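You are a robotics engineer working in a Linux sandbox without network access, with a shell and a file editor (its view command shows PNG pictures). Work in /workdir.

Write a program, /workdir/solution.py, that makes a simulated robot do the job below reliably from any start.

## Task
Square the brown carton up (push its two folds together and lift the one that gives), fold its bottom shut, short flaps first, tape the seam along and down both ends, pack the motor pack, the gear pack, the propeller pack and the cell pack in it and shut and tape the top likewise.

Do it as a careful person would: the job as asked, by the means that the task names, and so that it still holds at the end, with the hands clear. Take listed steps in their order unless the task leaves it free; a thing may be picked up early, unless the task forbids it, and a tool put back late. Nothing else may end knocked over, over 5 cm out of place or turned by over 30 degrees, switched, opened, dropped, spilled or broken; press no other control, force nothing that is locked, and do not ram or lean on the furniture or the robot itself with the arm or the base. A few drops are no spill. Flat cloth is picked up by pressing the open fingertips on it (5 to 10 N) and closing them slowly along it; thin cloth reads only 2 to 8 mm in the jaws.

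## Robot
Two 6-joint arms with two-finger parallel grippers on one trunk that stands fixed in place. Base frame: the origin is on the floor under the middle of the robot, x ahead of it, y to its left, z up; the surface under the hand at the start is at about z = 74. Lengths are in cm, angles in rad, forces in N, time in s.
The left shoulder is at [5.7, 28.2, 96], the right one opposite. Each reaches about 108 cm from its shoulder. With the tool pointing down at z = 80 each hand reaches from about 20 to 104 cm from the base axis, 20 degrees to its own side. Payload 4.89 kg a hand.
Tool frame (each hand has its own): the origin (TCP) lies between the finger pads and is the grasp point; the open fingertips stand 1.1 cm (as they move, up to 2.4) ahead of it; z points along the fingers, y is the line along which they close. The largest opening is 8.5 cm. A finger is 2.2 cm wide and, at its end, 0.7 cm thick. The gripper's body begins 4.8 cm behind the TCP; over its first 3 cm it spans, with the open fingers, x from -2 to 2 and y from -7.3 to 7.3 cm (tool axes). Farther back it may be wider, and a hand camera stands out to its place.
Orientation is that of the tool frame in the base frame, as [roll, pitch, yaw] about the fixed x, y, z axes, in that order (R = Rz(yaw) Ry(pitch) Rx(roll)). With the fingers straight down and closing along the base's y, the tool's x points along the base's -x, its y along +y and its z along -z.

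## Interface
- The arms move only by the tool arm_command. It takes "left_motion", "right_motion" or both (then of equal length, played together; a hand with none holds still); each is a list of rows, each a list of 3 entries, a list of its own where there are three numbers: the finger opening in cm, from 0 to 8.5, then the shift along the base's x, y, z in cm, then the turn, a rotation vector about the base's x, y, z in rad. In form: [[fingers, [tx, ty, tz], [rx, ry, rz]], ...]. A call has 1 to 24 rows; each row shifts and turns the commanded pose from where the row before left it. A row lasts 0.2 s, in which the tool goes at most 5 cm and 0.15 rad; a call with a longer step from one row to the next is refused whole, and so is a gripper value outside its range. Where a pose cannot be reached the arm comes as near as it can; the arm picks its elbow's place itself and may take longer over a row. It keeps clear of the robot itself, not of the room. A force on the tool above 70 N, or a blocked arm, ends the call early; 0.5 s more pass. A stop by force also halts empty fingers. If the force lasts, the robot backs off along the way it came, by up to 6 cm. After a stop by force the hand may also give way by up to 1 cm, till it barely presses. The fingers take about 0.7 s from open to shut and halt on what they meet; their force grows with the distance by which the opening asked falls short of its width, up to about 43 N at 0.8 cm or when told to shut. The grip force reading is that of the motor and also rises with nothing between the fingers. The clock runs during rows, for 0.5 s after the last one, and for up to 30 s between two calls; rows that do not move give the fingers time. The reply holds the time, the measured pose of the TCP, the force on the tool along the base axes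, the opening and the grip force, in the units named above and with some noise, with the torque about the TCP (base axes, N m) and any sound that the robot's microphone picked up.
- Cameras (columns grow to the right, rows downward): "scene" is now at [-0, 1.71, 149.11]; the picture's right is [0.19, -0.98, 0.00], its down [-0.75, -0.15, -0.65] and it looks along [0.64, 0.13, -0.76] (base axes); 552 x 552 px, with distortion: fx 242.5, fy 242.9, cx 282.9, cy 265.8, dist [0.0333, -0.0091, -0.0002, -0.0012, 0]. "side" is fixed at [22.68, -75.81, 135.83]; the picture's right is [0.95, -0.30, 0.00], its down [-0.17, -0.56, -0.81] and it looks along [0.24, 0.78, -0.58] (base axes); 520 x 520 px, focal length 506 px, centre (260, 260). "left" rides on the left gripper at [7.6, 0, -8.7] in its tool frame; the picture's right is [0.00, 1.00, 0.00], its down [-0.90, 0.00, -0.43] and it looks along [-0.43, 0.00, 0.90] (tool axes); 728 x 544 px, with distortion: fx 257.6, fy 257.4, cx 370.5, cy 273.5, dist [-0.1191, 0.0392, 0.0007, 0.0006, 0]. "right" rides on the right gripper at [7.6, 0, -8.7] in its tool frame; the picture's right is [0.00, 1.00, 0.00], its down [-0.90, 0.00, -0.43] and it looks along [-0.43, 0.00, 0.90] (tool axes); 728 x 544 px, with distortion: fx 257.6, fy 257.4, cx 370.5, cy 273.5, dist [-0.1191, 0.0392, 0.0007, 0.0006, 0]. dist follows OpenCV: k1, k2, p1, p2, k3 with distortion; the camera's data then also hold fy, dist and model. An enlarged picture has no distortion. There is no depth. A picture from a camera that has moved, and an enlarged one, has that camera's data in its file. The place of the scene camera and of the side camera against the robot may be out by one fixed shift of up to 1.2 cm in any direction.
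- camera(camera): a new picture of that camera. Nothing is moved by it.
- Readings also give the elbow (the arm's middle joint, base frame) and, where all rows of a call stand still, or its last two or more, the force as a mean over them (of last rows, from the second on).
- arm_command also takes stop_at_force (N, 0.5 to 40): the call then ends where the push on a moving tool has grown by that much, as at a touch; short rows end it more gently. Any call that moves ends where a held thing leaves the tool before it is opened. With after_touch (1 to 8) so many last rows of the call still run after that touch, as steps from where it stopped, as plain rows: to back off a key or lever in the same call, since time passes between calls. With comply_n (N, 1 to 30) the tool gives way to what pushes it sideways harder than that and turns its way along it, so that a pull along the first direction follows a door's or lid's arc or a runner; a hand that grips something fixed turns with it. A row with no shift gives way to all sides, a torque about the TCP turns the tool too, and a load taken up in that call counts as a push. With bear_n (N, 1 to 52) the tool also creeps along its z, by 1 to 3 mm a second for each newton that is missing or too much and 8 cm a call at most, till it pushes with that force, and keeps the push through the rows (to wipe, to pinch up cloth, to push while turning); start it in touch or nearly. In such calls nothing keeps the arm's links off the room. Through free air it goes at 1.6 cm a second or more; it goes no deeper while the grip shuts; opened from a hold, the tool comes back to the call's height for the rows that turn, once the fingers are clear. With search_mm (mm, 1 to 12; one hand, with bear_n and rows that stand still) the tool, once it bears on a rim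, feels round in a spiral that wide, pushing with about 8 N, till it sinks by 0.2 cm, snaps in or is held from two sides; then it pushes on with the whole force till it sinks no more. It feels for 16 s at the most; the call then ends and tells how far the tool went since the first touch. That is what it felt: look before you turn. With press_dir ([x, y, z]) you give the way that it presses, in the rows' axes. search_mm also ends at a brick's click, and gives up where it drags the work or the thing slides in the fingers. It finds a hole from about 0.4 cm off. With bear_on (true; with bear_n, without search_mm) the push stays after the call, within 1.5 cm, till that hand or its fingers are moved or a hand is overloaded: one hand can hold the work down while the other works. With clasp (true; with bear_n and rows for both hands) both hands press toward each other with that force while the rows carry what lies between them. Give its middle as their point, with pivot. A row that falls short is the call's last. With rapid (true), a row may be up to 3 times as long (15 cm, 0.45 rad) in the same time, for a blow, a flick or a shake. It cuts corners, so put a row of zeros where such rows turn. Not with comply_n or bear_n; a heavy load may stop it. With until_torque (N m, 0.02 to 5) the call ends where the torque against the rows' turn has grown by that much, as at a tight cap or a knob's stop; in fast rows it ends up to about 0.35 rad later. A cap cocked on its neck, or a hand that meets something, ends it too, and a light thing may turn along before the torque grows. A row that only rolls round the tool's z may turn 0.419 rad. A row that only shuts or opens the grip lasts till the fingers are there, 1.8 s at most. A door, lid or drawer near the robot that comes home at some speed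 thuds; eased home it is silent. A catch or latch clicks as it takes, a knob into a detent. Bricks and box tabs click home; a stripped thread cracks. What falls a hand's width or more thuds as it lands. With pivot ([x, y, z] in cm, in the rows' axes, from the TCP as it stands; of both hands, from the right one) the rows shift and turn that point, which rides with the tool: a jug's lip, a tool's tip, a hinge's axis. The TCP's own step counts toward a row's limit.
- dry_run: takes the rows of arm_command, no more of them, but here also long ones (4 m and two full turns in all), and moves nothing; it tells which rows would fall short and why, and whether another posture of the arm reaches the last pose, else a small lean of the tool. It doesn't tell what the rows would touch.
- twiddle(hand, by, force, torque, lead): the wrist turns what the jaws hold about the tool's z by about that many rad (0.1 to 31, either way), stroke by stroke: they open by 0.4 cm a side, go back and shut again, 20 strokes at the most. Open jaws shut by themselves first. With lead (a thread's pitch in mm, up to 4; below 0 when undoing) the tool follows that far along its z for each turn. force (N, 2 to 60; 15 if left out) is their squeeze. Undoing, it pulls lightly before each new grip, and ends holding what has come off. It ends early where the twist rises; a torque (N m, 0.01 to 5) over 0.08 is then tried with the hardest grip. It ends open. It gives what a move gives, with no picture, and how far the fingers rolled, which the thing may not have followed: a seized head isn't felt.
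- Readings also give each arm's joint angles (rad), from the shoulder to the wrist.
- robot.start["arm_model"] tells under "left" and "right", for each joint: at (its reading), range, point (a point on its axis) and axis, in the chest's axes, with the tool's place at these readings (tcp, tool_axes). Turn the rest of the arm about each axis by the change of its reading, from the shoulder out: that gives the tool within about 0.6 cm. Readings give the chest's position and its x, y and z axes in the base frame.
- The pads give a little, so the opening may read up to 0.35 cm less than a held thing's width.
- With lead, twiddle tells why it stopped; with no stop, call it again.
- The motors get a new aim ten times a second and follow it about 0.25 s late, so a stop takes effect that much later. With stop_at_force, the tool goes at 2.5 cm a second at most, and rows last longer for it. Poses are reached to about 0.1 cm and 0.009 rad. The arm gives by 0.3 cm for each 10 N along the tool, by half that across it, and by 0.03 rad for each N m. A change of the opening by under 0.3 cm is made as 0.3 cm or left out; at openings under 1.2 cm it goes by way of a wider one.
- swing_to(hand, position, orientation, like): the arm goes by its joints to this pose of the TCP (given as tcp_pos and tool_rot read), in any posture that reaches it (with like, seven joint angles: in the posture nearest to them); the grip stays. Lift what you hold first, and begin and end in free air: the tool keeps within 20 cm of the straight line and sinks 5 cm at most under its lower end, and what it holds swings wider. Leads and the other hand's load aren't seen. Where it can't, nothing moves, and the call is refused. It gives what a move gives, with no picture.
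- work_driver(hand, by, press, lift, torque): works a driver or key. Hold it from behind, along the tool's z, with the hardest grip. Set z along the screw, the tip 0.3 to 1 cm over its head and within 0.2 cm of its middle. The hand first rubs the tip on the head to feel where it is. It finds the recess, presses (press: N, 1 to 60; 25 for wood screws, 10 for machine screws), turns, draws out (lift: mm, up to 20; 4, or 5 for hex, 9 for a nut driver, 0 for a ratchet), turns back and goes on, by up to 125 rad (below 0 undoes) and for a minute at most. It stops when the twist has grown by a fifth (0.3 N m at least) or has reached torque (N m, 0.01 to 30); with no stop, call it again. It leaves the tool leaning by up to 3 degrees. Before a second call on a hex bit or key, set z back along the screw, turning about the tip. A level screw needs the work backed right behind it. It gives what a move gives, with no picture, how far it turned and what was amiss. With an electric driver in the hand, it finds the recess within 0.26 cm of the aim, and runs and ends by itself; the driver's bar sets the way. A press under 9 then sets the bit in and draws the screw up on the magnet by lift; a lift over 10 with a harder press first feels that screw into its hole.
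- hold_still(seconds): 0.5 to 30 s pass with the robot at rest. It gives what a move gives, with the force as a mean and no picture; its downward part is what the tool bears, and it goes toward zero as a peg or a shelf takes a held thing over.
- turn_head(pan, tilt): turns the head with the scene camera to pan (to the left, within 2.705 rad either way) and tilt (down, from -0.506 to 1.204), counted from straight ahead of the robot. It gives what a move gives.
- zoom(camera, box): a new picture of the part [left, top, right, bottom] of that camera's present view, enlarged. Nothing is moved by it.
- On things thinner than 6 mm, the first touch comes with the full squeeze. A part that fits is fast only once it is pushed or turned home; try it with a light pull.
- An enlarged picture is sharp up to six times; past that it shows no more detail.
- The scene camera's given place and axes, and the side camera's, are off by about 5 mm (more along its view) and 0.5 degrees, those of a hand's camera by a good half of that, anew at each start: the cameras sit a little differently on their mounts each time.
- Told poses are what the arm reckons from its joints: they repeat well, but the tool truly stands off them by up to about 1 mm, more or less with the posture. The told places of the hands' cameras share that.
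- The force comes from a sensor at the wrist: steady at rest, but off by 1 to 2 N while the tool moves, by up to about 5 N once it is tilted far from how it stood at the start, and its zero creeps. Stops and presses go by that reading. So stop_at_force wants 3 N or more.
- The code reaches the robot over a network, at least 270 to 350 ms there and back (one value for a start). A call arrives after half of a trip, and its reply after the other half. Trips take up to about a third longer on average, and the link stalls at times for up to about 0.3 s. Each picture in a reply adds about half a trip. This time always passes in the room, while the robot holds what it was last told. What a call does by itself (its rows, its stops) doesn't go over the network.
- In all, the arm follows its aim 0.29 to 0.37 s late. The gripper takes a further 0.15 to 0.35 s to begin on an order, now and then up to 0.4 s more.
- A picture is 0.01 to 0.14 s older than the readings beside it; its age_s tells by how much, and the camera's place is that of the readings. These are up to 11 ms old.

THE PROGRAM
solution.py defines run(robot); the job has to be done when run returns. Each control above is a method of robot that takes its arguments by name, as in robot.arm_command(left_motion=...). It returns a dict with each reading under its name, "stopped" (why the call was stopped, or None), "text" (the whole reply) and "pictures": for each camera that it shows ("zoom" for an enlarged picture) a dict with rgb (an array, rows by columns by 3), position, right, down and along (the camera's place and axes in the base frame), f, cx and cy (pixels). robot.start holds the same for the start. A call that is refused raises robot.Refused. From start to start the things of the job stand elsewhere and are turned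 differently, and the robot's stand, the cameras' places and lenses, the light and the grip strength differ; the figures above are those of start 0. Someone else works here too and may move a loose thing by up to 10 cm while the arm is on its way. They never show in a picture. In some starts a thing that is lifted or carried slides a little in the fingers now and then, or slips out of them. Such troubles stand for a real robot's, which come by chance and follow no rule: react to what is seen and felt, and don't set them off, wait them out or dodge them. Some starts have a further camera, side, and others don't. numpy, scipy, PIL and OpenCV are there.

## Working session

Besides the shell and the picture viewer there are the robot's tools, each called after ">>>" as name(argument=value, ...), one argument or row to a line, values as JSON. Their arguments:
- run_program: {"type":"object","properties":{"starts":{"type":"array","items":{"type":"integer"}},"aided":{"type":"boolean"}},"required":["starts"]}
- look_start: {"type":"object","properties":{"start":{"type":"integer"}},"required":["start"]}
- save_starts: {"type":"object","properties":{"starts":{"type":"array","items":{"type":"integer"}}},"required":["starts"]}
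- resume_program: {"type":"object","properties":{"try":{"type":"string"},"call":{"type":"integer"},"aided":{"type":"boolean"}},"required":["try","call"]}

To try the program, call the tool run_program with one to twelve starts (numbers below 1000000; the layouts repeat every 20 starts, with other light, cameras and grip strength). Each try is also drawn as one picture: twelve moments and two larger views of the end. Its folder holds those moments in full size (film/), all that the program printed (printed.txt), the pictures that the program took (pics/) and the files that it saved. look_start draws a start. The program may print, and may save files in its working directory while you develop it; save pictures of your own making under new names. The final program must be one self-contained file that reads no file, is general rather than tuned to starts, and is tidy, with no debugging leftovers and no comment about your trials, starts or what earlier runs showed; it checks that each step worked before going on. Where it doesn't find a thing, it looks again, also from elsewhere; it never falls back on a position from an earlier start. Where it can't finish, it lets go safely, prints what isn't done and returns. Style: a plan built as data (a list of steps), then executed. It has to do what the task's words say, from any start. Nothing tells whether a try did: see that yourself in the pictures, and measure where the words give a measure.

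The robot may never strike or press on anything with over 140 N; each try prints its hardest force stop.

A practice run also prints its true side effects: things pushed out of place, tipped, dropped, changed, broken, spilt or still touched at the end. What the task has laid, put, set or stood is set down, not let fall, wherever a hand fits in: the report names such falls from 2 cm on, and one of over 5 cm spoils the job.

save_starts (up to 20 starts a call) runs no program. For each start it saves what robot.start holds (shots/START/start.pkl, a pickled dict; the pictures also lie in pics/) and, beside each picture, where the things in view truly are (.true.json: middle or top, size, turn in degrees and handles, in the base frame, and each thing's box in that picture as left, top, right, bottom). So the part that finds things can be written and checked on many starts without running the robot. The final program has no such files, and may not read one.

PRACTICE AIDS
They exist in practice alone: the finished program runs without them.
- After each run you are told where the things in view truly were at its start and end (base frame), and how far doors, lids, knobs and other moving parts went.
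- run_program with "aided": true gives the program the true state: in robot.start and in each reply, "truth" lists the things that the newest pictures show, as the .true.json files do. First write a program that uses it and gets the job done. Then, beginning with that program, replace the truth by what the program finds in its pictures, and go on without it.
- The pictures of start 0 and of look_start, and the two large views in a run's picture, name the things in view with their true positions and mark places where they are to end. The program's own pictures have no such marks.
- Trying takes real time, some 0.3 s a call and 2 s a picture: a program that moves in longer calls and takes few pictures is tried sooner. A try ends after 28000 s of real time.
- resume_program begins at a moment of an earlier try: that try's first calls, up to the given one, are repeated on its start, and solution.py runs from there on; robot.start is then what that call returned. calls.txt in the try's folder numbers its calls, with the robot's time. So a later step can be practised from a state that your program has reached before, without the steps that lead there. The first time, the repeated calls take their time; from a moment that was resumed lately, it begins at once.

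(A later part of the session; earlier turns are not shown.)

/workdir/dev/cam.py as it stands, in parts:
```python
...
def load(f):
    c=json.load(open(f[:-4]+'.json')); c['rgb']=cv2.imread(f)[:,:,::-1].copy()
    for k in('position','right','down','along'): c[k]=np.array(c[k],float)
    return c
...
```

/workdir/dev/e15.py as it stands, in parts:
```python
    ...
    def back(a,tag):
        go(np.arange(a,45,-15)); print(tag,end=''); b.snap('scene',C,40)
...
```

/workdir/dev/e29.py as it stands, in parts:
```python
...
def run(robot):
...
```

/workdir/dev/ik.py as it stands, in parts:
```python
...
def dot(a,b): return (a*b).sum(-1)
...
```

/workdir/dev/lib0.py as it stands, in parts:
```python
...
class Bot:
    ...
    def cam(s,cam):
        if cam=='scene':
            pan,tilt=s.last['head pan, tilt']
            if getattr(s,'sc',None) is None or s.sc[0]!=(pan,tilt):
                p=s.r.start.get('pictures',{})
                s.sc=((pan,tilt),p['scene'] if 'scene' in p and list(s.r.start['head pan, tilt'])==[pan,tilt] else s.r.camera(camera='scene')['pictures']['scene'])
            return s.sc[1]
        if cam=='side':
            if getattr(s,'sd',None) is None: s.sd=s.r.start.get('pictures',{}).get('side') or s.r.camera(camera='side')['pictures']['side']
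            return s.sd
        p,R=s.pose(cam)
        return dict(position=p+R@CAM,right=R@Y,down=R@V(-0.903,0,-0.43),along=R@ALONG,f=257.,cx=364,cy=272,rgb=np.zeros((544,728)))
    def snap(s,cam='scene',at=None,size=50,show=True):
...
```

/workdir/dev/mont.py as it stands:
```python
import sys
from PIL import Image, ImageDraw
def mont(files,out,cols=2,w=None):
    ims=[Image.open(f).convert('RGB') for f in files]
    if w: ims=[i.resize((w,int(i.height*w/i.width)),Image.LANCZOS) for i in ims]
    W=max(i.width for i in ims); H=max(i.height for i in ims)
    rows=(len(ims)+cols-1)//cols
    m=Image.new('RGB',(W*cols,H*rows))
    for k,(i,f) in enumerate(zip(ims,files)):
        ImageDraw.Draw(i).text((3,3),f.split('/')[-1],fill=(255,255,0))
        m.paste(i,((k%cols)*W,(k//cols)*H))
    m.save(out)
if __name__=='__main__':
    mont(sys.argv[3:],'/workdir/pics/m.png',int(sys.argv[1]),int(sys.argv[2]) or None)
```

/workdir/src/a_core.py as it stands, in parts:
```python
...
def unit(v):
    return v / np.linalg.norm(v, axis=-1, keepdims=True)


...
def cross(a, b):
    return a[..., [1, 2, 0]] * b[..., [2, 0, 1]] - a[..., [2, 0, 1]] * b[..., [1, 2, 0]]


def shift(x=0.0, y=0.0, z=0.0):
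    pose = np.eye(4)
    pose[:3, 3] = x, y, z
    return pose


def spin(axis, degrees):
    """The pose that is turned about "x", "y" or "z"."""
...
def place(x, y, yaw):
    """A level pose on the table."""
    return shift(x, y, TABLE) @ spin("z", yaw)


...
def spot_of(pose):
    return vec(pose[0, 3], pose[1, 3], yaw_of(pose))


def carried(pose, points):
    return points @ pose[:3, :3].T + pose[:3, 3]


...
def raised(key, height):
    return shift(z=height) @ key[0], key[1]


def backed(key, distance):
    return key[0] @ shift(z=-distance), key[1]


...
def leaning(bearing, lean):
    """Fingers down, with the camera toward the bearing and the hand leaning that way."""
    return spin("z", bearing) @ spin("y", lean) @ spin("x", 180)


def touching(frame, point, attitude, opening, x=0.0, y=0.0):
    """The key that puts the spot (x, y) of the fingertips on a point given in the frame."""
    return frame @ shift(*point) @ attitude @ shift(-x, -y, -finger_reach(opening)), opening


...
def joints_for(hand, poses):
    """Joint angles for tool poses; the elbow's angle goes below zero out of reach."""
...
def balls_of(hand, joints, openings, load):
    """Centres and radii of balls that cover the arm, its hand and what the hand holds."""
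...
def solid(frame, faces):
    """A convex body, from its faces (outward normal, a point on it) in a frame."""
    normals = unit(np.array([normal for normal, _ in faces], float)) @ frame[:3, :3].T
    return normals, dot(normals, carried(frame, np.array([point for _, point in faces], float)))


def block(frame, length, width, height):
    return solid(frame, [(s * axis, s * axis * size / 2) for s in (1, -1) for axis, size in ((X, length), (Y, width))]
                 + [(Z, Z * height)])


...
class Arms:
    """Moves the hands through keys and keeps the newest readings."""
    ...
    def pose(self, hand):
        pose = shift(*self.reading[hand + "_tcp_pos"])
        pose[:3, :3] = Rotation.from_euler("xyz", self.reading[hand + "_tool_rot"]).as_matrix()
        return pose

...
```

View /workdir/pics/m.png

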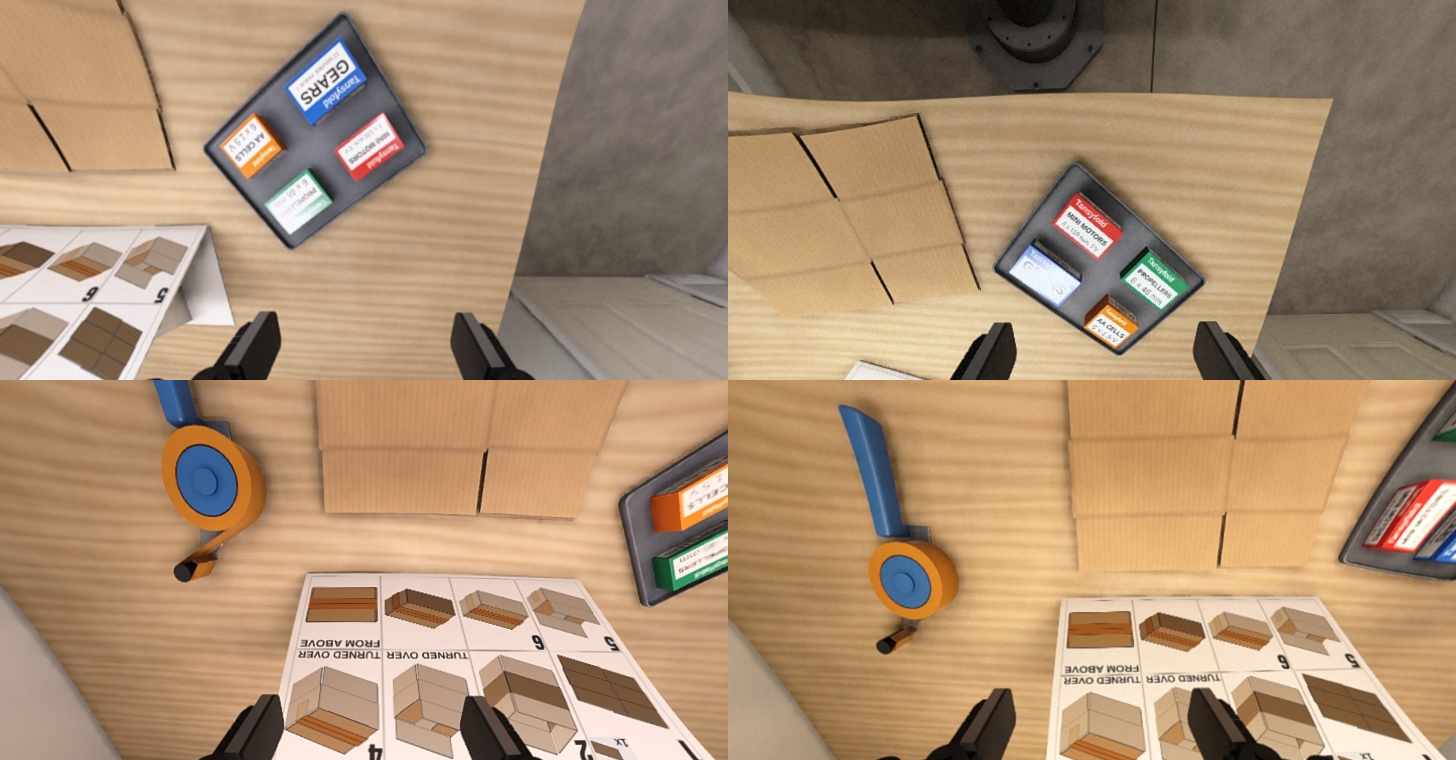

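```bash
cd /workdir/src; cat > b_sight.py <<'E'


# ------------------------------------------------------------------ sight

DIRECTIONS = 12
COLOURS = ("brown", "other", "pale", "dark", "red", "orange", "green", "blue")
WOOD = vec(0.80, 0.68, 0.50)


def ramp(value, low, high):
    return np.clip((value - low) / (high - low), 0, 1)


def colour_maps(rgb):
    """How well each pixel fits each of COLOURS, with the table's wood as the reference colour."""
    hue, sat, value = cv2.split(cv2.cvtColor(rgb, cv2.COLOR_RGB2HSV))
    wood = (abs(hue - 33) < 14) & (abs(sat - 0.4) < 0.24) & (value > 0.45)
    if wood.mean() > 0.03:
        rgb = rgb * (WOOD / np.median(rgb[wood], 0)).astype(np.float32)
    hue, sat, value = cv2.split(cv2.cvtColor(rgb, cv2.COLOR_RGB2HSV))

    def near(middle, width):
        return ramp(abs((hue - middle + 180) % 360 - 180), width + 6, width)

    brown = near(34, 11) * ramp(sat, 0.18, 0.27) * ramp(sat, 0.72, 0.6) * ramp(value, 0.2, 0.35)
    lit = ramp(value, 0.12, 0.22)
    return [brown, 1 - brown, ramp(sat, 0.3, 0.18) * ramp(value, 0.55, 0.7), ramp(sat, 0.4, 0.25) * ramp(value, 0.7, 0.5),
            near(355, 15) * ramp(sat, 0.2, 0.45) * lit, near(27, 10) * ramp(sat, 0.52, 0.68) * lit,
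            near(145, 32) * ramp(sat, 0.08, 0.3) * lit, near(218, 18) * ramp(sat, 0.2, 0.45) * lit]


def edge_maps(rgb):
    """The strength of edges, from 0 to 1, for each direction in which they may run."""
    shade = np.log(cv2.GaussianBlur(rgb, (0, 0), 1.0) + 0.06)
    shade += 1.5 * (shade - shade.mean(-1, keepdims=True))
    gx, gy = cv2.Sobel(shade, -1, 1, 0), cv2.Sobel(shade, -1, 0, 1)
    xx, xy, yy = dot(gx, gx), dot(gx, gy), dot(gy, gy)
    noise = 3 * np.median(np.sqrt(xx + yy)) + 0.05
    maps = []
    for angle in np.arange(DIRECTIONS) * 180 / DIRECTIONS:
        along = np.abs(xx * cos(angle) ** 2 + yy * sin(angle) ** 2 + xy * sin(2 * angle))
        strength = np.maximum(0, np.sqrt(np.abs(xx + yy - along)) - 1.5 * np.sqrt(along))
        maps.append(strength / (strength + noise))
    return maps


class View:
    """A picture without distortion, and what may be read from it."""

    def __init__(self, picture, hidden=(), on_hand=False):
        self.position = np.array(picture["position"], float)
        self.axes = np.array([picture[name] for name in ("right", "down", "along")], float)
        self.f, self.cx, self.cy = picture["f"], picture["cx"], picture["cy"]
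        rgb = np.ascontiguousarray(picture["rgb"])
        if picture.get("dist") is not None:
            ideal, real = (np.array([[self.f, 0, self.cx], [0, fy, self.cy], [0, 0, 1]])
                           for fy in (self.f, picture.get("fy", self.f)))
            rgb = cv2.undistort(rgb, real, np.array(picture["dist"], float), None, ideal)
        self.rgb = rgb.astype(np.float32) / 255
        self.open = cv2.erode((rgb.max(-1) > 0).astype(np.uint8), np.ones((5, 5)), borderValue=0)
        if on_hand:
            self.open[max(0, int(self.cy + 0.14 * self.f)):] = 0
        for *centre, radius in hidden:
            right, down, depth = self.axes @ (centre - self.position)
            if depth > 2 * radius:
                middle = int(self.cx + self.f * right / depth), int(self.cy + self.f * down / depth)
                cv2.circle(self.open, middle, int(self.f * radius / depth), 0, -1)
        self.edges, self.colours = edge_maps(self.rgb), colour_maps(self.rgb)

    def pixels(self, points):
        local = (points - self.position) @ self.axes.T
        return self.f * local[..., :2] / np.maximum(local[..., 2:], 1) + (self.cx, self.cy)

    def sheet(self, slack):
        """All maps, one below the other, widened by so many pixels."""
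        maps = self.edges + self.colours
        if slack >= 1:
            kernel = np.ones((2 * int(slack) + 1,) * 2)
            maps = [cv2.GaussianBlur(cv2.dilate(m, kernel) if i < DIRECTIONS else m, (0, 0), slack / 2)
                    for i, m in enumerate(maps)]
        return np.vstack(maps).astype(np.float32)


class Look:
    """How a thing looks: marks on its edges and coloured patches, in its own frame on the table."""

    def __init__(self):
        self.marks = np.zeros((0, 14), np.float32)

    def add(self, points, tangents, faces, kind, weight):
        rows = np.zeros((len(points), 14), np.float32)
        rows[:, :3], rows[:, 3:6], rows[:, 6:12], rows[:, 12], rows[:, 13] = \
            points, tangents, np.ravel(faces), kind, weight / len(points)
        self.marks = np.vstack([self.marks, rows])
        return self

    def line(self, start, end, weight=1.0, faces=(Z, Z), count=8):
        start, end = vec(*start), vec(*end)
        points = start + np.outer((np.arange(count) + 0.5) / count, end - start)
        return self.add(points, unit(end - start), faces, -1, weight)

    def outline(self, corners, weight=1.0, count=8):
        for start, end in zip(corners, corners[1:] + corners[:1]):
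            self.line(start, end, weight, count=count)
        return self

    def circle(self, middle, radius, weight=1.0):
        return self.add(ring(middle, radius), cross(Z, ring((0, 0, 0), 1)), (Z, Z), -1, weight)

    def box(self, length, width, bottom, top, x=0.0, rim=1.0, rest=1.0, skew=0.0, count=8):
        """The edges of a box. Each of them shows where one of its two faces does."""
        corners = [vec(sx * length / 2 + x, sy * width / 2, 0) for sx, sy in ((1, -1), (1, 1), (-1, 1), (-1, -1))]
        low, high, normals = Z * bottom, Z * top + X * skew, [X, Y, -X, -Y]
        for i, normal in enumerate(normals):
            start, end = corners[i], corners[(i + 1) % 4]
            self.line(start + high, end + high, rim, count=count)
            self.line(start + low, end + low, rest, (normal, normal), count)
            self.line(start + low, start + high, rest * min(1, (top - bottom) / width), (normal, normals[i - 1]), count)
        return self

    def patch(self, colour, points, weight=1.0):
        return self.add(np.array(points, float), X, (Z, Z), COLOURS.index(colour), weight)

    def evidence(self, view, sheet, spots):
        """For each spot (x, y, yaw): how well the marks in view fit, and their weight."""
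        spots = spots.astype(np.float32)
        c, s = np.cos(np.radians(spots[:, 2])), np.sin(np.radians(spots[:, 2]))
        turns = np.stack([c, -s, 0 * c, s, c, 0 * c, 0 * c, 0 * c, 0 * c + 1], -1).reshape(-1, 3, 3)
        origins = (np.column_stack([spots[:, :2], 0 * c + TABLE]) - view.position).astype(np.float32)
        axes, (points, tangents, face, other_face) = view.axes.astype(np.float32), np.split(self.marks[:, :12].T, 4)
        x, y, depth = (axes @ turns @ points + (origins @ axes.T)[:, :, None]).transpose(1, 0, 2)
        tx, ty, tz = (axes @ turns @ tangents).transpose(1, 0, 2)
        x, y = x / np.maximum(depth, 1), y / np.maximum(depth, 1)
        direction = np.rint(np.arctan2(ty - y * tz, tx - x * tz) * (DIRECTIONS / np.pi)).astype(np.int32) % DIRECTIONS
        layer = np.where(self.marks[:, 12] < 0, direction, DIRECTIONS + self.marks[:, 12])
        height, width = view.open.shape
        u, v = np.clip(view.cx + view.f * x, 0, width - 1), np.clip(view.cy + view.f * y, 0, height - 1)
        eye = -(origins[:, None] @ turns)[:, 0]
        facing = np.maximum(*(eye @ normal - (points * normal).sum(0) for normal in (face, other_face))) > 0.1 * depth
        weights = self.marks[:, 13] * (facing & (depth > 1) & (view.open[v.astype(np.int32), u.astype(np.int32)] > 0))
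        values = cv2.remap(sheet, u.astype(np.float32), (v + layer * height).astype(np.float32), cv2.INTER_LINEAR)
        return np.array([(values * weights).sum(1), weights.sum(1)])

    def fit(self, views, spots, slack):
        """How well the thing fits at each spot, from 0 to 1, forgiving so many cm."""
        total = np.zeros((2, len(spots)))
        for view in views:
            distance = np.linalg.norm(vec(*spots[:, :2].mean(0), TABLE) - view.position)
            sheet = view.sheet(min(slack * view.f / distance, 20))
            for i in range(0, len(spots), 8000):
                total[:, i:i + 8000] += self.evidence(view, sheet, spots[i:i + 8000])
        return total[0] / np.maximum(total[1], 0.4 * self.marks[:, 13].sum() * len(views) ** 0.5)

    def find(self, views, around, reach, swing, step):
        """The pose that fits best within reach and swing of a spot (x, y, yaw), and how well it fits."""
        radius = np.linalg.norm(self.marks[:, :2], axis=1).mean()
        cell = vec(step, step, min(15.0, math.degrees(step / radius)))
        spots = around + lattice(*np.round(vec(reach, reach, swing) / cell)) * cell
        for keep in (60, 30, 12, 6, 4, 3, 2, 1):
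            fits = self.fit(views, spots, cell[0] / 2)
            order = np.argsort(-fits)[:keep]
            if cell[0] < 0.06 or keep == 1:
                return place(*spots[order[0]]), fits[order[0]]
            cell /= 2
            spots = np.unique((spots[order, None] + lattice(2, 2, 2) * cell).reshape(-1, 3).round(4), axis=0)


def lattice(*counts):
    return np.stack(np.meshgrid(*(np.arange(-n, n + 1) for n in counts)), -1).reshape(-1, len(counts))


def ring(middle, radius, count=16):
    return vec(*middle) + radius * np.array([[cos(a), sin(a), 0] for a in np.arange(count) * 360 / count])


def grid(xs, ys, z):
    return [(x, y, z) for x in xs for y in ys]


def corners_of(length, width, z):
    return [(sx * length / 2, sy * width / 2, z) for sx, sy in ((1, -1), (1, 1), (-1, 1), (-1, -1))]


def flat_carton_look():
    """Its x points from the fold that gives to the fold that stays; the slots lie nearer to that one."""
    look = Look().line((18, -12, 0.7), (18, 12, 0.7), 1.5).line((-18, -12, 1.25), (-18, 12, 1.25), 1.5)
    for side in (1, -1):
        look.line((-18, side * 12.1, 1.25), (3, side * 12.1, 1.25)).line((3, side * 12, 1.25), (18, side * 12, 0.7))
        look.line((3, side * 5, 1.25), (3, side * 12, 1.25), count=4)
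    return look.patch("brown", grid((-16, -6, 6, 16), (-10, 0, 10), 1), 3)


def tray_look():
    look = Look().outline(corners_of(19, 25, 1.4))
    look.patch("dark", grid((-8.3, 8.3), (-11, -5, 0, 5, 11), 0.8) + grid((-4, 0, 4), (-11.5, 11.5), 0.8), 3)
    return look.patch("brown", grid((-12, 12), (-10, 0, 10), 0) + grid((-6, 6), (-15, 15), 0), 3)


def leaflet_look():
    """Its origin is the middle of its front edge, and its x points to its back."""
    look = Look().outline([(0, -21, 0), (0, 21, 0), (13.4, 21, 26.5), (13.4, -21, 26.5)])
    look.patch("pale", [(13.4 * k, y, 26.5 * k) for k in (0.04, 0.44, 0.85) for y in (-20, -10, 0, 10, 20)], 3)
    return look.patch("brown", grid((-2,), (-18, -9, 0, 9, 18), 0), 2)


def table_edge_look():
    """Its origin lies on the table's edge, and its x points onto the table."""
    look, along = Look().line((0, -35, 0), (0, 35, 0), count=15), range(-35, 36, 5)
    return look.patch("brown", grid((2, 5), along, 0)).patch("other", grid((-4, -8), along, 0))


def gun_look():
    """Its origin lies under the handle, and its x points to the nose."""
    hub = (13.05, 2.65, 5.8)
    look = Look().circle(hub, 3.5, 2).circle(hub, 5.3).box(13, 2.2, 1.4, 4.4, x=0.6, rim=0.5, rest=0.5)
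    look.patch("blue", ring(hub, 2.4)).patch("orange", ring(hub, 4.5))
    return look.patch("blue", grid(np.linspace(-5, 5, 8), (0,), 3.5), 2)


def pack_look(colour, length, width, height):
    top = 0.4 + height
    look = Look().box(length, width, 0.4, top, rest=0.4, count=5)
    border = grid(np.linspace(-0.4, 0.4, 5) * length, (0.15 - width / 2, width / 2 - 0.15), top)
    look.patch(colour, border + grid((0.15 - length / 2, length / 2 - 0.15), (-1.5, 0, 1.5), top), 5)
    return look.patch("pale", grid((-2, 0, 2), (-0.7, 0, 0.7), top), 1.5)


PACKS = {"motor pack": ("red", 7.5, 4.8, 3.0), "gear pack": ("blue", 8.5, 5.2, 2.6),
         "propeller pack": ("green", 8.0, 5.5, 2.4), "cell pack": ("orange", 6.2, 5.2, 3.2)}
E
cat > ../dev/vis.py <<'E'
import sys,json,glob,pickle,time
for f in('a_core','b_sight'): exec(open(f'/workdir/src/{f}.py').read())
np.set_printoptions(precision=2,suppress=True,linewidth=220)
def truth(s):
    T={}
    for f in glob.glob(f'/workdir/shots/{s}/pics/*.true.json'):
        d=json.load(open(f)); L=d if isinstance(d,list) else d.get('things',d)
        for t in L: T[t['name']]=t
    return T
def true_spots(T):
    out={}
    for k,n,off,dy in(('brown carton','flat',(-7.5,0),180),('packing tray','tray',(0,0),0),('carton leaflet','leaflet',(-9.65,0),90),('blue tape gun','gun',(-9.45,-1.7),0),*[(p,p,(0,0),0) for p in PACKS]):
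        if k in T: out[n]=spot_of(place(*T[k]['centre'][:2],T[k]['yaw']+dy)@shift(*off))
    return out
def draw(img,view,look,pose,col):
    for m in look.marks:
        u,v=view.pixels(carried(pose,m[:3])); cv2.circle(img,(int(round(u*16)),int(round(v*16))),14,col if m[12]<0 else (255,255,0),-1,cv2.LINE_AA,4)
def loadpic(f):
    c=json.load(open(f[:-4]+'.json')); c['rgb']=cv2.imread(f)[:,:,::-1].copy(); return c
E
cat > ../dev/t6.py <<'E'
exec(open('/workdir/dev/vis.py').read())
lay={}
for s in map(int,sys.argv[1:]):
    st=pickle.load(open(f'/workdir/shots/{s}/start.pkl','rb')); t0=time.time()
    class R: start=st
    a=Arms(R); hid=[]
    for h in HANDS:
        c,r=balls_of(h,joints_for(h,a.pose(h)[None]),vec(8.5),NO_LOAD); hid+=list(np.column_stack([c[0],r]))
    vs=[View(st['pictures']['scene'],hid)]; TS=true_spots(truth(s)); res={}
    hv=[View(st['pictures'][h],on_hand=True) for h in HANDS]
    for n,look,ar,reach,sw,step,sym in(('flat',flat_carton_look(),(60,-20,90),40,100,1.5,360),('tray',tray_look(),(60,15,0),35,90,2,180),('leaflet',leaflet_look(),(75,-10,0),40,70,2.5,360),('gun',gun_look(),(65,-55,0),40,100,1.5,360)):
        P,f=look.find(vs,vec(*ar),reach,sw,step); res[n]=(P,f,look,sym)
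    look=table_edge_look(); res['edge']=(*look.find(vs,spot_of(res['flat'][0])*[1,1,0]-[20,0,0],20,70,3),look,360)
    for n,p in PACKS.items():
        look=pack_look(*p); res[n]=(*look.find(vs+hv[:1],spot_of(res['tray'][0]),14,90,1),look,180)
    o=f'{s:2d} {time.time()-t0:.0f}s'; img=(vs[0].rgb*255).astype(np.uint8)
    for n,(P,f,look,sym) in res.items():
        e=spot_of(P)-TS[n] if n in TS else spot_of(P); e[2]=(e[2]+sym/2)%sym-sym/2
        o+=f' |{n[:4]}{"" if n in TS else "*"} {f:.2f} {e[0]:.1f} {e[1]:.1f} {e[2]:.0f}'; draw(img,vs[0],look,P,(0,255,0))
    print(o,flush=True); cv2.imwrite(f'/tmp/v{s}.png',img[:,:,::-1]); pickle.dump({n:TS.get(n,spot_of(r[0])) for n,r in res.items()},open(f'/workdir/dev/lay{s}.pkl','wb'))
E
cd ../dev; export OMP_NUM_THREADS=1; (python3 t6.py 0 1 2 3 4 5 6 7 8 9 > /tmp/a.txt &) ; python3 t6.py 10 11 12 13 14 15 16 17 18 19 > /tmp/b.txt; sleep 5; cat /tmp/a.txt /tmp/b.txt
```

```text
 0 5s |flat 0.66 -0.2 -0.3 -2 |tray 0.88 0.5 -0.0 -0 |leaf 0.77 1.0 -0.1 -1 |gun* 0.80 34.5 -49.8 -9 |edge* 0.93 22.1 -23.8 -0 |moto 0.72 -0.1 -0.4 -2 |gear 0.63 -0.1 -0.3 -1 |prop 0.69 -0.0 -0.2 1 |cell 0.58 -0.0 -0.4 -1
 1 4s |flat 0.65 -0.8 -0.6 0 |tray 0.88 -0.7 -0.9 1 |leaf 0.72 0.2 -0.6 1 |gun* 0.83 43.3 -53.3 16 |edge* 0.93 31.6 -31.1 0 |moto 0.74 -0.1 -0.2 -1 |gear 0.68 -0.1 -0.2 -1 |prop 0.70 -0.1 -0.2 -1 |cell 0.58 -0.1 -0.0 0
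 2 4s |flat 0.62 20.3 -35.0 -32 |tray 0.74 1.4 1.1 0 |leaf* 0.68 106.4 -3.6 48 |gun* 0.58 108.1 -41.7 17 |edge* 0.78 63.5 -30.4 46 |moto 0.54 0.4 -0.4 -1 |gear 0.53 0.1 -0.4 -0 |prop 0.61 0.4 -0.5 -0 |cell 0.52 0.1 -0.1 -1
 3 6s |flat 0.65 1.6 -0.2 0 |tray* 0.88 52.6 18.1 -74 |leaf* 0.86 82.0 -4.8 -5 |gun* 0.82 47.2 -57.5 16 |edge* 0.89 33.9 -29.8 0 |moto 0.58 0.4 -0.6 0 |gear 0.61 0.1 -0.0 -0 |prop 0.61 0.3 -0.1 -0 |cell 0.59 0.2 0.0 0
 4 5s |flat 0.63 0.5 1.4 -0 |tray 0.83 0.6 1.1 -1 |leaf 0.86 0.7 1.2 -1 |gun* 0.77 56.6 -46.6 -0 |edge* 0.85 32.5 -33.9 0 |moto 0.68 -0.0 0.1 -1 |gear 0.63 0.0 -0.0 -0 |prop 0.68 -0.1 0.1 1 |cell 0.43 -0.8 0.6 -1
 5 5s |flat 0.64 0.3 1.3 -1 |tray 0.85 0.4 1.1 1 |leaf 0.82 1.1 1.2 -1 |gun 0.89 5.7 -13.2 70 |edge* 0.78 17.7 -39.9 0 |moto 0.68 -0.1 -0.2 0 |gear 0.68 -0.1 -0.1 -1 |prop 0.67 -0.1 -0.1 -0 |cell 0.58 -0.3 -0.0 1
 6 5s |flat 0.58 2.8 -0.3 1 |tray 0.84 2.4 0.1 0 |leaf* 0.78 90.0 -23.8 -7 |gun 0.73 2.9 -1.5 1 |edge* 0.93 39.6 -57.5 1 |moto 0.54 0.4 -0.3 -3 |gear 0.59 0.4 -0.5 1 |prop 0.55 0.4 -0.5 1 |cell 0.45 0.5 -0.4 2
 7 5s |flat 0.64 0.0 0.6 -1 |tray 0.86 0.0 0.1 -1 |leaf 0.82 0.7 0.4 -0 |gun 0.87 -0.2 0.1 2 |edge* 0.97 22.4 -39.7 0 |moto 0.77 -0.1 -0.1 0 |gear 0.76 0.1 -0.0 -1 |prop 0.75 -0.1 -0.1 0 |cell 0.60 0.0 0.1 -0
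 8 5s |flat 0.63 1.3 -0.4 -1 |tray 0.78 1.9 -0.4 1 |leaf 0.80 3.1 -0.5 -1 |gun* 0.80 53.8 -58.6 -19 |edge* 0.88 33.3 -37.6 -0 |moto 0.74 0.1 -0.1 1 |gear 0.73 0.1 0.1 0 |prop 0.60 0.0 0.0 1 |cell 0.56 0.0 0.1 2
 9 4s |flat 0.65 0.4 0.4 0 |tray 0.83 0.2 1.2 1 |leaf 0.82 1.5 1.0 0 |gun 0.88 0.4 0.6 -0 |edge* 0.95 27.7 -49.8 0 |moto 0.62 0.4 1.2 2 |gear 0.55 0.8 1.1 -0 |prop 0.68 0.5 1.0 1 |cell 0.53 0.6 1.2 -3
10 5s |flat 0.64 -1.4 0.8 -1 |tray 0.80 -1.3 0.4 -0 |leaf* 0.77 85.9 -4.8 -23 |gun* 0.78 61.4 -57.4 3 |edge* 0.80 16.0 -39.6 -1 |moto 0.59 0.2 0.4 1 |gear 0.48 0.2 0.5 0 |prop 0.64 0.4 0.5 1 |cell 0.53 -0.7 0.1 7
11 4s |flat 0.66 0.5 1.2 1 |tray 0.80 -0.3 1.5 -0 |leaf 0.70 1.2 1.1 1 |gun 0.84 0.5 0.9 0 |edge* 0.86 33.0 -40.8 1 |moto 0.67 -0.6 0.3 4 |gear 0.60 -0.3 0.0 -0 |prop 0.65 -0.3 0.4 1 |cell 0.53 -0.2 0.4 -1
12 4s |flat 0.60 -0.6 1.8 3 |tray 0.87 -1.0 1.3 0 |leaf* 0.82 75.8 -28.9 -11 |gun* 0.78 44.4 -65.4 5 |edge* 0.93 32.4 -57.6 0 |moto 0.55 0.4 -0.7 1 |gear 0.57 0.8 -0.8 -0 |prop 0.54 0.3 -0.3 -0 |cell 0.43 0.6 -0.1 -1
13 5s |flat 0.63 0.9 0.8 1 |tray* 0.87 44.6 11.9 -63 |leaf* 0.80 71.2 -24.8 6 |gun* 0.78 37.8 -54.1 -17 |edge* 0.92 28.0 -56.9 0 |moto 0.78 0.1 0.2 -0 |gear 0.68 -0.0 0.3 0 |prop 0.72 0.1 0.3 0 |cell 0.63 -0.2 0.2 1
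14 5s |flat 0.62 1.3 -0.3 1 |tray 0.80 1.1 0.7 1 |leaf* 0.67 80.6 -16.8 20 |gun* 0.78 43.5 -62.6 1 |edge* 0.90 33.3 -54.2 2 |moto 0.59 -0.0 -0.2 -1 |gear 0.51 0.9 0.5 -1 |prop 0.62 0.0 -0.2 -2 |cell 0.55 -0.1 -0.1 -1
15 5s |flat 0.62 -1.2 0.4 0 |tray 0.78 -1.2 -0.5 -0 |leaf 0.79 -0.3 0.3 -1 |gun 0.70 -1.7 1.0 -0 |edge* 0.84 31.1 -39.5 -1 |moto 0.47 0.3 -0.2 -1 |gear 0.54 0.5 -0.0 0 |prop 0.59 0.4 -0.2 -1 |cell 0.47 -1.2 0.2 4
16 6s |flat 0.68 0.2 1.2 -1 |tray 0.84 0.6 1.1 1 |leaf 0.83 1.5 0.7 1 |gun* 0.78 51.8 -45.5 -2 |edge* 0.90 32.7 -29.8 0 |moto 0.60 -0.8 0.3 -2 |gear 0.55 0.3 1.1 -2 |prop 0.59 -0.1 1.3 1 |cell 0.52 -0.7 0.2 -0
17 5s |flat 0.61 -0.3 0.8 -0 |tray 0.85 -0.0 0.7 -1 |leaf 0.83 0.4 0.8 -2 |gun 0.77 -0.6 0.8 0 |edge* 0.86 32.2 -53.6 0 |moto 0.75 -0.4 0.2 1 |gear 0.72 -0.5 0.1 -2 |prop 0.68 -0.6 0.3 -3 |cell 0.53 -0.6 0.3 -2
18 5s |flat 0.57 -1.5 1.0 3 |tray 0.82 -1.4 0.9 1 |leaf 0.83 0.2 1.2 -1 |gun 0.83 -1.4 1.8 -0 |edge* 0.92 21.3 -38.0 -0 |moto 0.60 -0.2 -0.0 -1 |gear 0.61 -0.2 -0.0 -1 |prop 0.53 -1.1 1.0 -1 |cell 0.58 -1.2 1.1 -0
19 5s |flat 0.62 0.5 1.5 -1 |tray 0.80 0.3 1.6 -1 |leaf 0.72 1.7 1.6 -0 |gun* 0.79 42.6 -46.8 -13 |edge* 0.88 32.8 -40.5 0 |moto 0.69 -0.2 -0.1 -1 |gear 0.60 -0.1 -0.2 -1 |prop 0.67 -0.0 -0.1 2 |cell 0.56 0.2 1.1 -6
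```

```bash
cd /workdir; python3 dev/mont.py 3 552 /tmp/v2.png /tmp/v5.png /tmp/v10.png
```

```text
(no output)
```

View /workdir/pics/m.png

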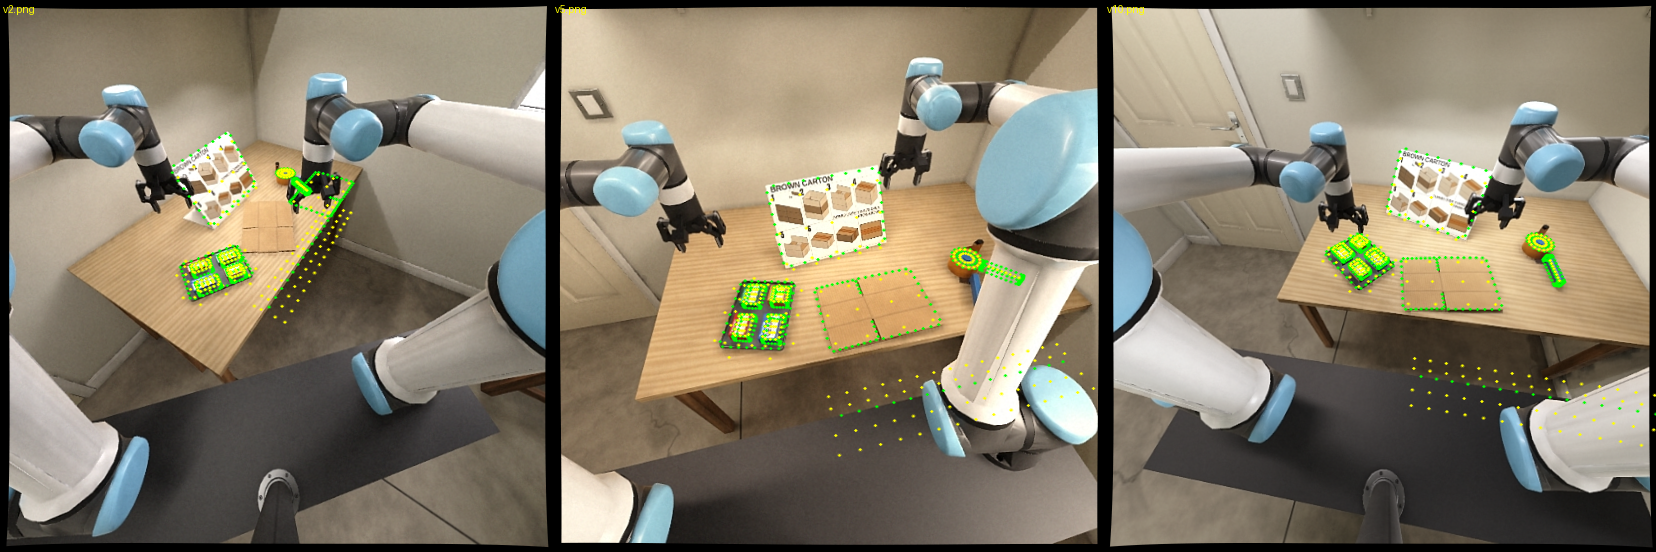

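```bash
cd /workdir/src; python3 - <<'E'
s=open('b_sight.py').read()
s=s.replace("* ramp(value, 0.2, 0.35)\n    lit","* ramp(value, 0.42, 0.56)\n    lit")
old=s[s.index("    def fit(self"):s.index("def lattice")]
new='''    def fit(self, views, spots, slack):
        """The evidence of all views at each spot, forgiving so many cm."""
        total = np.zeros((2, len(spots)))
        for view in views:
            distance = np.linalg.norm(vec(*spots[:, :2].mean(0), TABLE) - view.position)
            sheet = view.sheet(min(slack * view.f / distance, 20))
            for i in range(0, len(spots), 8000):
                total[:, i:i + 8000] += self.evidence(view, sheet, spots[i:i + 8000])
        return total

    def find(self, views, around, reach, swing, step):
        """The best pose within reach and swing of a spot (x, y, yaw), and its fit from 0 to 1."""
        radius = np.linalg.norm(self.marks[:, :2], axis=1).mean()
        cell = vec(step, step, min(15.0, math.degrees(step / radius)))
        spots = around + lattice(*np.round(vec(reach, reach, swing) / cell)) * cell
        for keep in (60, 30, 12, 6, 4, 3, 2, 1):
            fitting, seen = self.fit(views, spots, cell[0] / 2)
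            order = np.argsort(0.35 * seen - fitting)[:keep]
            if cell[0] < 0.06 or keep == 1:
                best = order[0]
                return place(*spots[best]), fitting[best] / max(seen[best], 0.5 * self.marks[:, 13].sum())
            cell /= 2
            spots = np.unique((spots[order, None] + lattice(2, 2, 2) * cell).reshape(-1, 3).round(4), axis=0)


'''
s=s.replace(old,new)
s=s.replace('look.patch("brown", grid((2, 5), along, 0)).patch','look.patch("brown", grid((2, 5, 10), along, 0), 1.5).patch')
s=s.replace('''    return look.patch("brown", grid((-16, -6, 6, 16), (-10, 0, 10), 1), 3)''','''    return look.patch("brown", grid((-16, -6, 6, 16), (-10, 0, 10), 1) + grid((-20, 20), (-10, 0, 10), 0), 4)''')
open('b_sight.py','w').write(s)
E
cat > c_ways.py <<'E'


# ------------------------------------------------------------------ the hands' ways
#
# The carton's frame lies on the table under its middle, with x along its long walls, toward
# the left hand. The left hand works on the +x and +y sides, the right hand on the other two.

END = {"left": 1, "right": -1}
HALF_LENGTH, HALF_WIDTH, BOARD, FLAP = 10.5, 7.5, 0.35, 7.5
SHORT_HINGE, LONG_HINGE = 4.2, 4.55
LYING, BOTTOM_UP, UPRIGHT = 7.85, 12.15, 4.73    # the height of the walls' middle
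OPEN = 8.5


def squaring_legs(flat, lean):
    """The left hand backs the fold that stays; a finger of the right one lifts the fold that gives."""
    def left(x, z, tilt=0):
        return touching(flat, (x, 0, z), leaning(0, tilt), 6, -1.1)

    def right(x, z, yaw=0):
        attitude = spin("z", -yaw) @ spin("x", lean + (15 - lean) * yaw / 180) @ leaning(180, 0)
        return touching(flat, (x, -0.4, z), attitude, 7.5, -1.1, -3.75)

    def staying_fold(angle):
        return 18.1 - 15 * min(1, 1 - cos(angle))

    def giving_fold(angle, stays_at):
        below = 0.1 + 0.9 * np.clip(angle / 45 - 1, 0, 1)
        x = stays_at - 21.2 - 0.5 * sin(angle) - 15 * cos(angle) + min(0, below * cos(angle) / sin(angle))
        return x, 15 * sin(angle) - below

    lift = {"left": [], "right": []}
    for angle, squeeze, tilt, yaw in ((6, 0.8, 0, 0), (10, 0.65, 0, 0), (15, 0.5, 0, 0), (20, 0.35, 0, 0),
                                      (30, 0.2, 0, 0), (45, 0, 0, 0), (55, 0, 5, 0), (60, 0, 10, 30),
                                      (65, 0, 15, 60), (70, 0, 20, 90), (80, 0, 28, 90), (90, 0, 35, 90),
                                      (98, 0, 43, 90), (110, 0, 45, 90)):
        height = 0.25 + 2.2 * sin(tilt)
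        slope = height * cos(angle) / sin(angle) if tilt else 0
        x, z = giving_fold(angle, staying_fold(angle))
        lift["left"].append(left(staying_fold(angle) - squeeze - slope, height, tilt))
        lift["right"].append(right(x + squeeze, z, yaw))
    low = 0.25 + 0.65 * sin(lean)
    return {"above": {"left": [left(19.3, 9)], "right": [right(-19.3, 9)]},
            "down": {"left": [left(19.3, 0.25)], "right": [right(-19.3, low)]},
            "squeeze": {"left": [left(17.2, 0.25)], "right": [right(-17.2, low)]},
            "lift": {hand: keys[:5] for hand, keys in lift.items()},
            "raise": {hand: keys[5:] for hand, keys in lift.items()},
            "make room": {"left": [left(6.1, 2.5, 45), left(13, 9, 40), left(23, 18, 15)]},
            "overbend": {"right": [right(*giving_fold(*at), 90) for at in ((118, 4.5), (126, 6), (134, 8), (136, 10.8))]},
            "ease": {"right": [right(*giving_fold(angle, 10.5), 90) for angle in np.linspace(132, 96, 10)]
                     + [right(-11, 16, 90), right(-15, 22, 90)]}}


def clasp_key(hand, body, gap, lean, swing):
    """Two fingertips at an end wall of the carton, whose body frame lies in the walls' middle."""
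    attitude = spin("x", swing) @ leaning(90 - 90 * END[hand], lean)
    return touching(body, (END[hand] * (HALF_LENGTH + gap), 0, 0), attitude, 6, -1.1)


def carry_bodies(start, start_height, end, end_height, roll, lift):
    """The body frames through which the carton is lifted, rolled about its length and set down."""
    a, b = spot_of(start), spot_of(end)
    b[2] = a[2] + (b[2] - a[2] + 180) % 360 - 180
    height = lift + (14.5 if roll else start_height)
    return ([start @ shift(z=start_height)]
            + [place(*(a + (b - a) * k)) @ shift(z=height) @ spin("x", roll * k) for k in np.linspace(0, 1, 9)]
            + [end @ shift(z=end_height) @ spin("x", roll)])


def carry_legs(bodies, grips):
    """Each hand's grip is its lean off the end wall and its swing about the carton's length."""
    def both(*stations):
        return {hand: [clasp_key(hand, body, gap, *grips[hand]) for body, gap in stations] for hand in HANDS}

    def off(leg):
        return {hand: [backed(keys[0], 7)] for hand, keys in leg.items()}

    return {"above": off(both((bodies[0], 4))), "beside": both((bodies[0], 4)), "clasp": both((bodies[0], 0)),
            "carry": both(*((body, 0) for body in bodies[1:])),
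            "let go": both((bodies[-1], 1), (bodies[-1], 3)), "leave": off(both((bodies[-1], 3)))}


def short_flap_legs(carton, height, lean, yaw):
    """Both hands fold the short flaps; the open left hand ends with a finger on each."""
    hinges = carton @ shift(z=height + SHORT_HINGE)

    def point(hand, angle, radius, off, y):
        return END[hand] * (HALF_LENGTH - radius * sin(angle) + off * cos(angle)), y, radius * cos(angle) + off * sin(angle)

    def left(angle, off=0.2):
        return touching(hinges, point("left", angle, 6.25, off, 3), leaning(90, 12), OPEN, 1.1, OPEN / 2)

    def right(angle):
        off = 0.2 + 1.1 * abs(cos(angle + lean))
        return touching(hinges, point("right", angle, 5.2, off, -2), leaning(180 + yaw, lean), 0)

    return {"above": {"left": [raised(left(-18), 7)], "right": [raised(right(-18), 7)]},
            "down": {"left": [left(-18)], "right": [right(-18)]},
            "fold": {"left": [left(angle) for angle in (0, 14, 28, 42, 45, 55, 72)] + [left(90, -0.1)],
                     "right": [right(angle) for angle in (0, 14, 28, 42, 66, 88, 92, 94)]},
            "leave": {"right": [backed(right(90), 4), raised(backed(right(90), 14), 4)]}}


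def long_flap_legs(carton, height, right_lean, left_lean, yaw):
    """A flap is led round by its edge, pressed toward its hinge, so that the carton does not slide.

    The left hand keeps the short flaps down till the first long one covers them, and ends with
    a finger on each long flap.
    """
    hinges = carton @ shift(z=height + LONG_HINGE)

    def key(hand, angle, radius, lean, x=0.0, off=0.2):
        along, opening, bearing, finger = (-9, 7, 90 + yaw, -3.8) if hand == "left" else (6, 4, -90, 0)
        y = HALF_WIDTH - radius * sin(angle) + off * cos(angle)
        point = along, END[hand] * y, radius * cos(angle) + off * sin(angle)
        return touching(hinges, point, leaning(bearing, lean), opening, x, finger)

    def near(hand):
        return [key(hand, 0, 12, 25, off=3.5), key(hand, 0, 8.7, 25, off=1.1)]

    def by_edge(hand, lean):
        return [key(hand, angle, 7.71 - press, 25 + (lean - 25) * share) for angle, press, share in (
            (0, 0.35, 0), (6, 0.35, 0), (12, 0.35, 0), (20, 0.3, 0.1), (30, 0.25, 0.3), (40, 0.2, 0.6), (50, 0.1, 0.9))]

    def by_face(hand, lean, radius):
        keys = [key(hand, angle, at, lean, 1.1) for angle, at in ((58, 6.2), (72, 3.1 + radius / 2), (85, radius))]
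        return keys + [key(hand, 90, radius, lean, 1.1, -0.2)]

    short_hold = touching(hinges, (0, 3, 11), leaning(90, 12), OPEN, 1.1)
    pressed = by_face("right", right_lean, 4.5)[-1]
    return {"first above": {"right": near("right")[:1]},
            "first": {"right": near("right")[1:] + by_edge("right", right_lean)},
            "make room": {"left": [short_hold, near("left")[0]]},
            "first down": {"right": by_face("right", right_lean, 4.5)},
            "second": {"left": near("left")[1:] + by_edge("left", left_lean) + by_face("left", left_lean, 5.6)},
            "leave": {"right": [raised(pressed, 2), raised(backed(pressed, 8), 5)]}}


GUN_AXIS, ROLLER, ROLLER_RADIUS = 2.9, (23.55, -3.35), 1.2
GUN_BALLS = np.array([[-4.3, 0, GUN_AXIS, 1.9], [-1, 0, GUN_AXIS, 1.9], [19.5, -1, GUN_AXIS, 2.9], [23, -2.5, GUN_AXIS, 2.7]]
                     + [[*middle, 2.9] for middle in ring((13.05, 2.65, GUN_AXIS), 2.9, 6)])
TAPE_LEG = 5.8
WALL = HALF_LENGTH + BOARD / 2 + ROLLER_RADIUS


def gun_grasp(lean):
    """The hand's pose in the gun's frame: on the handle, close to the roll, leaning away from it."""
    return shift(5.1 - 2.4 * sin(lean), 0, GUN_AXIS) @ leaning(180, lean)


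def gun_load(grasp):
    return np.column_stack([carried(np.linalg.inv(grasp), GUN_BALLS[:, :3]), GUN_BALLS[:, 3]])


def taping_key(top, grasp, x, z, pitch):
    """The roller's axis at (x, z) of the carton's top frame, the handle so steeply ahead of it."""
    gun = top @ shift(x, 0, z) @ spin("y", pitch) @ spin("x", 90) @ shift(-ROLLER[0], -ROLLER[1], -GUN_AXIS)
    return gun @ grasp, 0.0


def lane_hold_key(top, lean, bearing):
    """The left hand on the flap beside the tape's lane."""
    return touching(top, (-2, 5.7, 0), leaning(90 + bearing, lean), 3, 1.1)


def taping_outline(top, grasp, pitches, hold):
    """The taping in a few keys, for planning."""
    first, middle, last = pitches
    rolling = [(14, 4, first - 8), (13, -TAPE_LEG, first), (WALL, 0.5, first), (5, 1.2, middle)]
    ending = [(-3, 1.2, middle), (-10.9, 1.2, last + 10), (-WALL, -0.3, last), (-WALL, -TAPE_LEG, last),
              (-WALL - 2, -TAPE_LEG, 53), (-WALL - 3, 4, 55)]
    return [{"right": [taping_key(top, grasp, *at) for at in rolling]}, {"left": [lane_hold_key(top, *hold)]},
            {"right": [taping_key(top, grasp, *at) for at in ending]}]


def top_of(carton, height):
    return carton @ shift(z=height + LONG_HINGE + BOARD / 2)


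def carton_corners(body, reach):
    """Points on the carton's outline, for flaps that reach so far along the body's y and z."""
    return carried(body, lattice(1, 1, 1) * vec(HALF_LENGTH + BOARD, *reach))


def gun_bodies(gun):
    roll = [(normal, normal * 5.3) for normal in ring((0, 0, 0), 1, 8)] + [(Z, Z * 5.8)]
    return [solid(gun @ shift(13.05, 2.65), roll), block(gun @ shift(1), 14, 3, 4.5), block(gun @ shift(21, -1.5), 8, 7, 5.6)]


def leaflet_body(leaflet):
    return solid(leaflet, [((-26.5, 0, 13.4), (0, 0, 0)), ((26.5, 0, 6), (20, 0, 0)), (Y, Y * 21), (-Y, -Y * 21),
                           (Z, Z * 26.5), (-X, (0, 0, 0))])
E
cd ../dev; sed -i "s/for f in('a_core','b_sight')/for f in('a_core','b_sight','c_ways')/" vis.py; export OMP_NUM_THREADS=1; (python3 t6.py 0 1 2 3 4 5 6 7 8 9 > /tmp/a.txt &) ; python3 t6.py 10 11 12 13 14 15 16 17 18 19 > /tmp/b.txt; sleep 5; cat /tmp/a.txt /tmp/b.txt | cut -d'|' -f1,2,5,6
```

```text
 0 5s |flat 0.67 -0.2 -0.3 -2 |gun* 0.80 34.5 -49.8 -9 |edge* 0.94 22.3 -1.0 -0 
 1 5s |flat 0.67 -0.8 -0.6 0 |gun* 0.83 43.3 -53.3 16 |edge* 0.96 31.6 -17.0 0 
 2 5s |flat 0.59 2.5 0.8 1 |gun* 0.58 108.1 -41.7 17 |edge* 0.97 60.5 -27.5 45 
 3 5s |flat 0.68 1.6 -0.2 0 |gun* 0.82 47.2 -57.5 16 |edge* 0.94 33.9 -21.8 0 
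 4 4s |flat 0.66 0.5 1.3 -0 |gun* 0.77 56.6 -46.6 -0 |edge* 0.96 32.5 -8.3 -0 
 5 5s |flat 0.66 0.3 1.3 -0 |gun 0.88 -0.0 0.3 3 |edge* 0.88 32.6 -4.2 -0 
 6 4s |flat 0.61 2.8 -0.3 1 |gun 0.73 2.7 -1.4 1 |edge* 0.94 39.4 -18.5 0 
 7 5s |flat 0.67 0.0 0.6 -1 |gun 0.86 -0.3 0.1 2 |edge* 0.97 22.3 -2.3 0 
 8 5s |flat 0.66 1.3 -0.4 -1 |gun* 0.80 53.8 -58.6 -19 |edge* 0.93 33.7 0.2 -0 
 9 4s |flat 0.67 0.4 0.4 0 |gun 0.86 0.6 0.6 1 |edge* 0.95 27.5 -4.8 0 
10 5s |flat 0.67 -1.4 0.8 -1 |gun* 0.78 61.4 -57.4 3 |edge* 0.96 36.1 -26.3 0 
11 4s |flat 0.69 0.5 1.2 1 |gun 0.84 0.5 0.9 0 |edge* 0.95 32.5 -11.5 1 
12 5s |flat 0.63 -0.6 1.8 3 |gun* 0.78 44.4 -65.4 5 |edge* 0.95 32.1 -10.0 0 
13 5s |flat 0.65 0.7 0.9 -0 |gun* 0.78 37.8 -54.1 -17 |edge* 0.94 28.1 -32.4 1 
14 4s |flat 0.65 1.3 -0.2 1 |gun* 0.78 43.5 -62.6 1 |edge* 0.94 33.2 -19.3 1 
15 4s |flat 0.65 -1.1 0.4 0 |gun 0.70 -1.7 1.0 -0 |edge* 0.90 31.5 -8.1 -0 
16 4s |flat 0.70 0.2 1.2 -1 |gun* 0.78 51.8 -45.5 -2 |edge* 0.97 32.7 -19.8 -0 
17 4s |flat 0.64 -0.3 0.8 -0 |gun 0.77 -0.6 0.8 0 |edge* 0.95 32.1 -10.7 0 
18 4s |flat 0.60 -1.5 1.0 3 |gun 0.82 -1.3 1.9 -1 |edge* 0.93 21.3 1.7 1 
19 5s |flat 0.65 0.5 1.5 -1 |gun* 0.79 42.6 -46.8 -13 |edge* 0.94 32.7 -9.7 0 
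```

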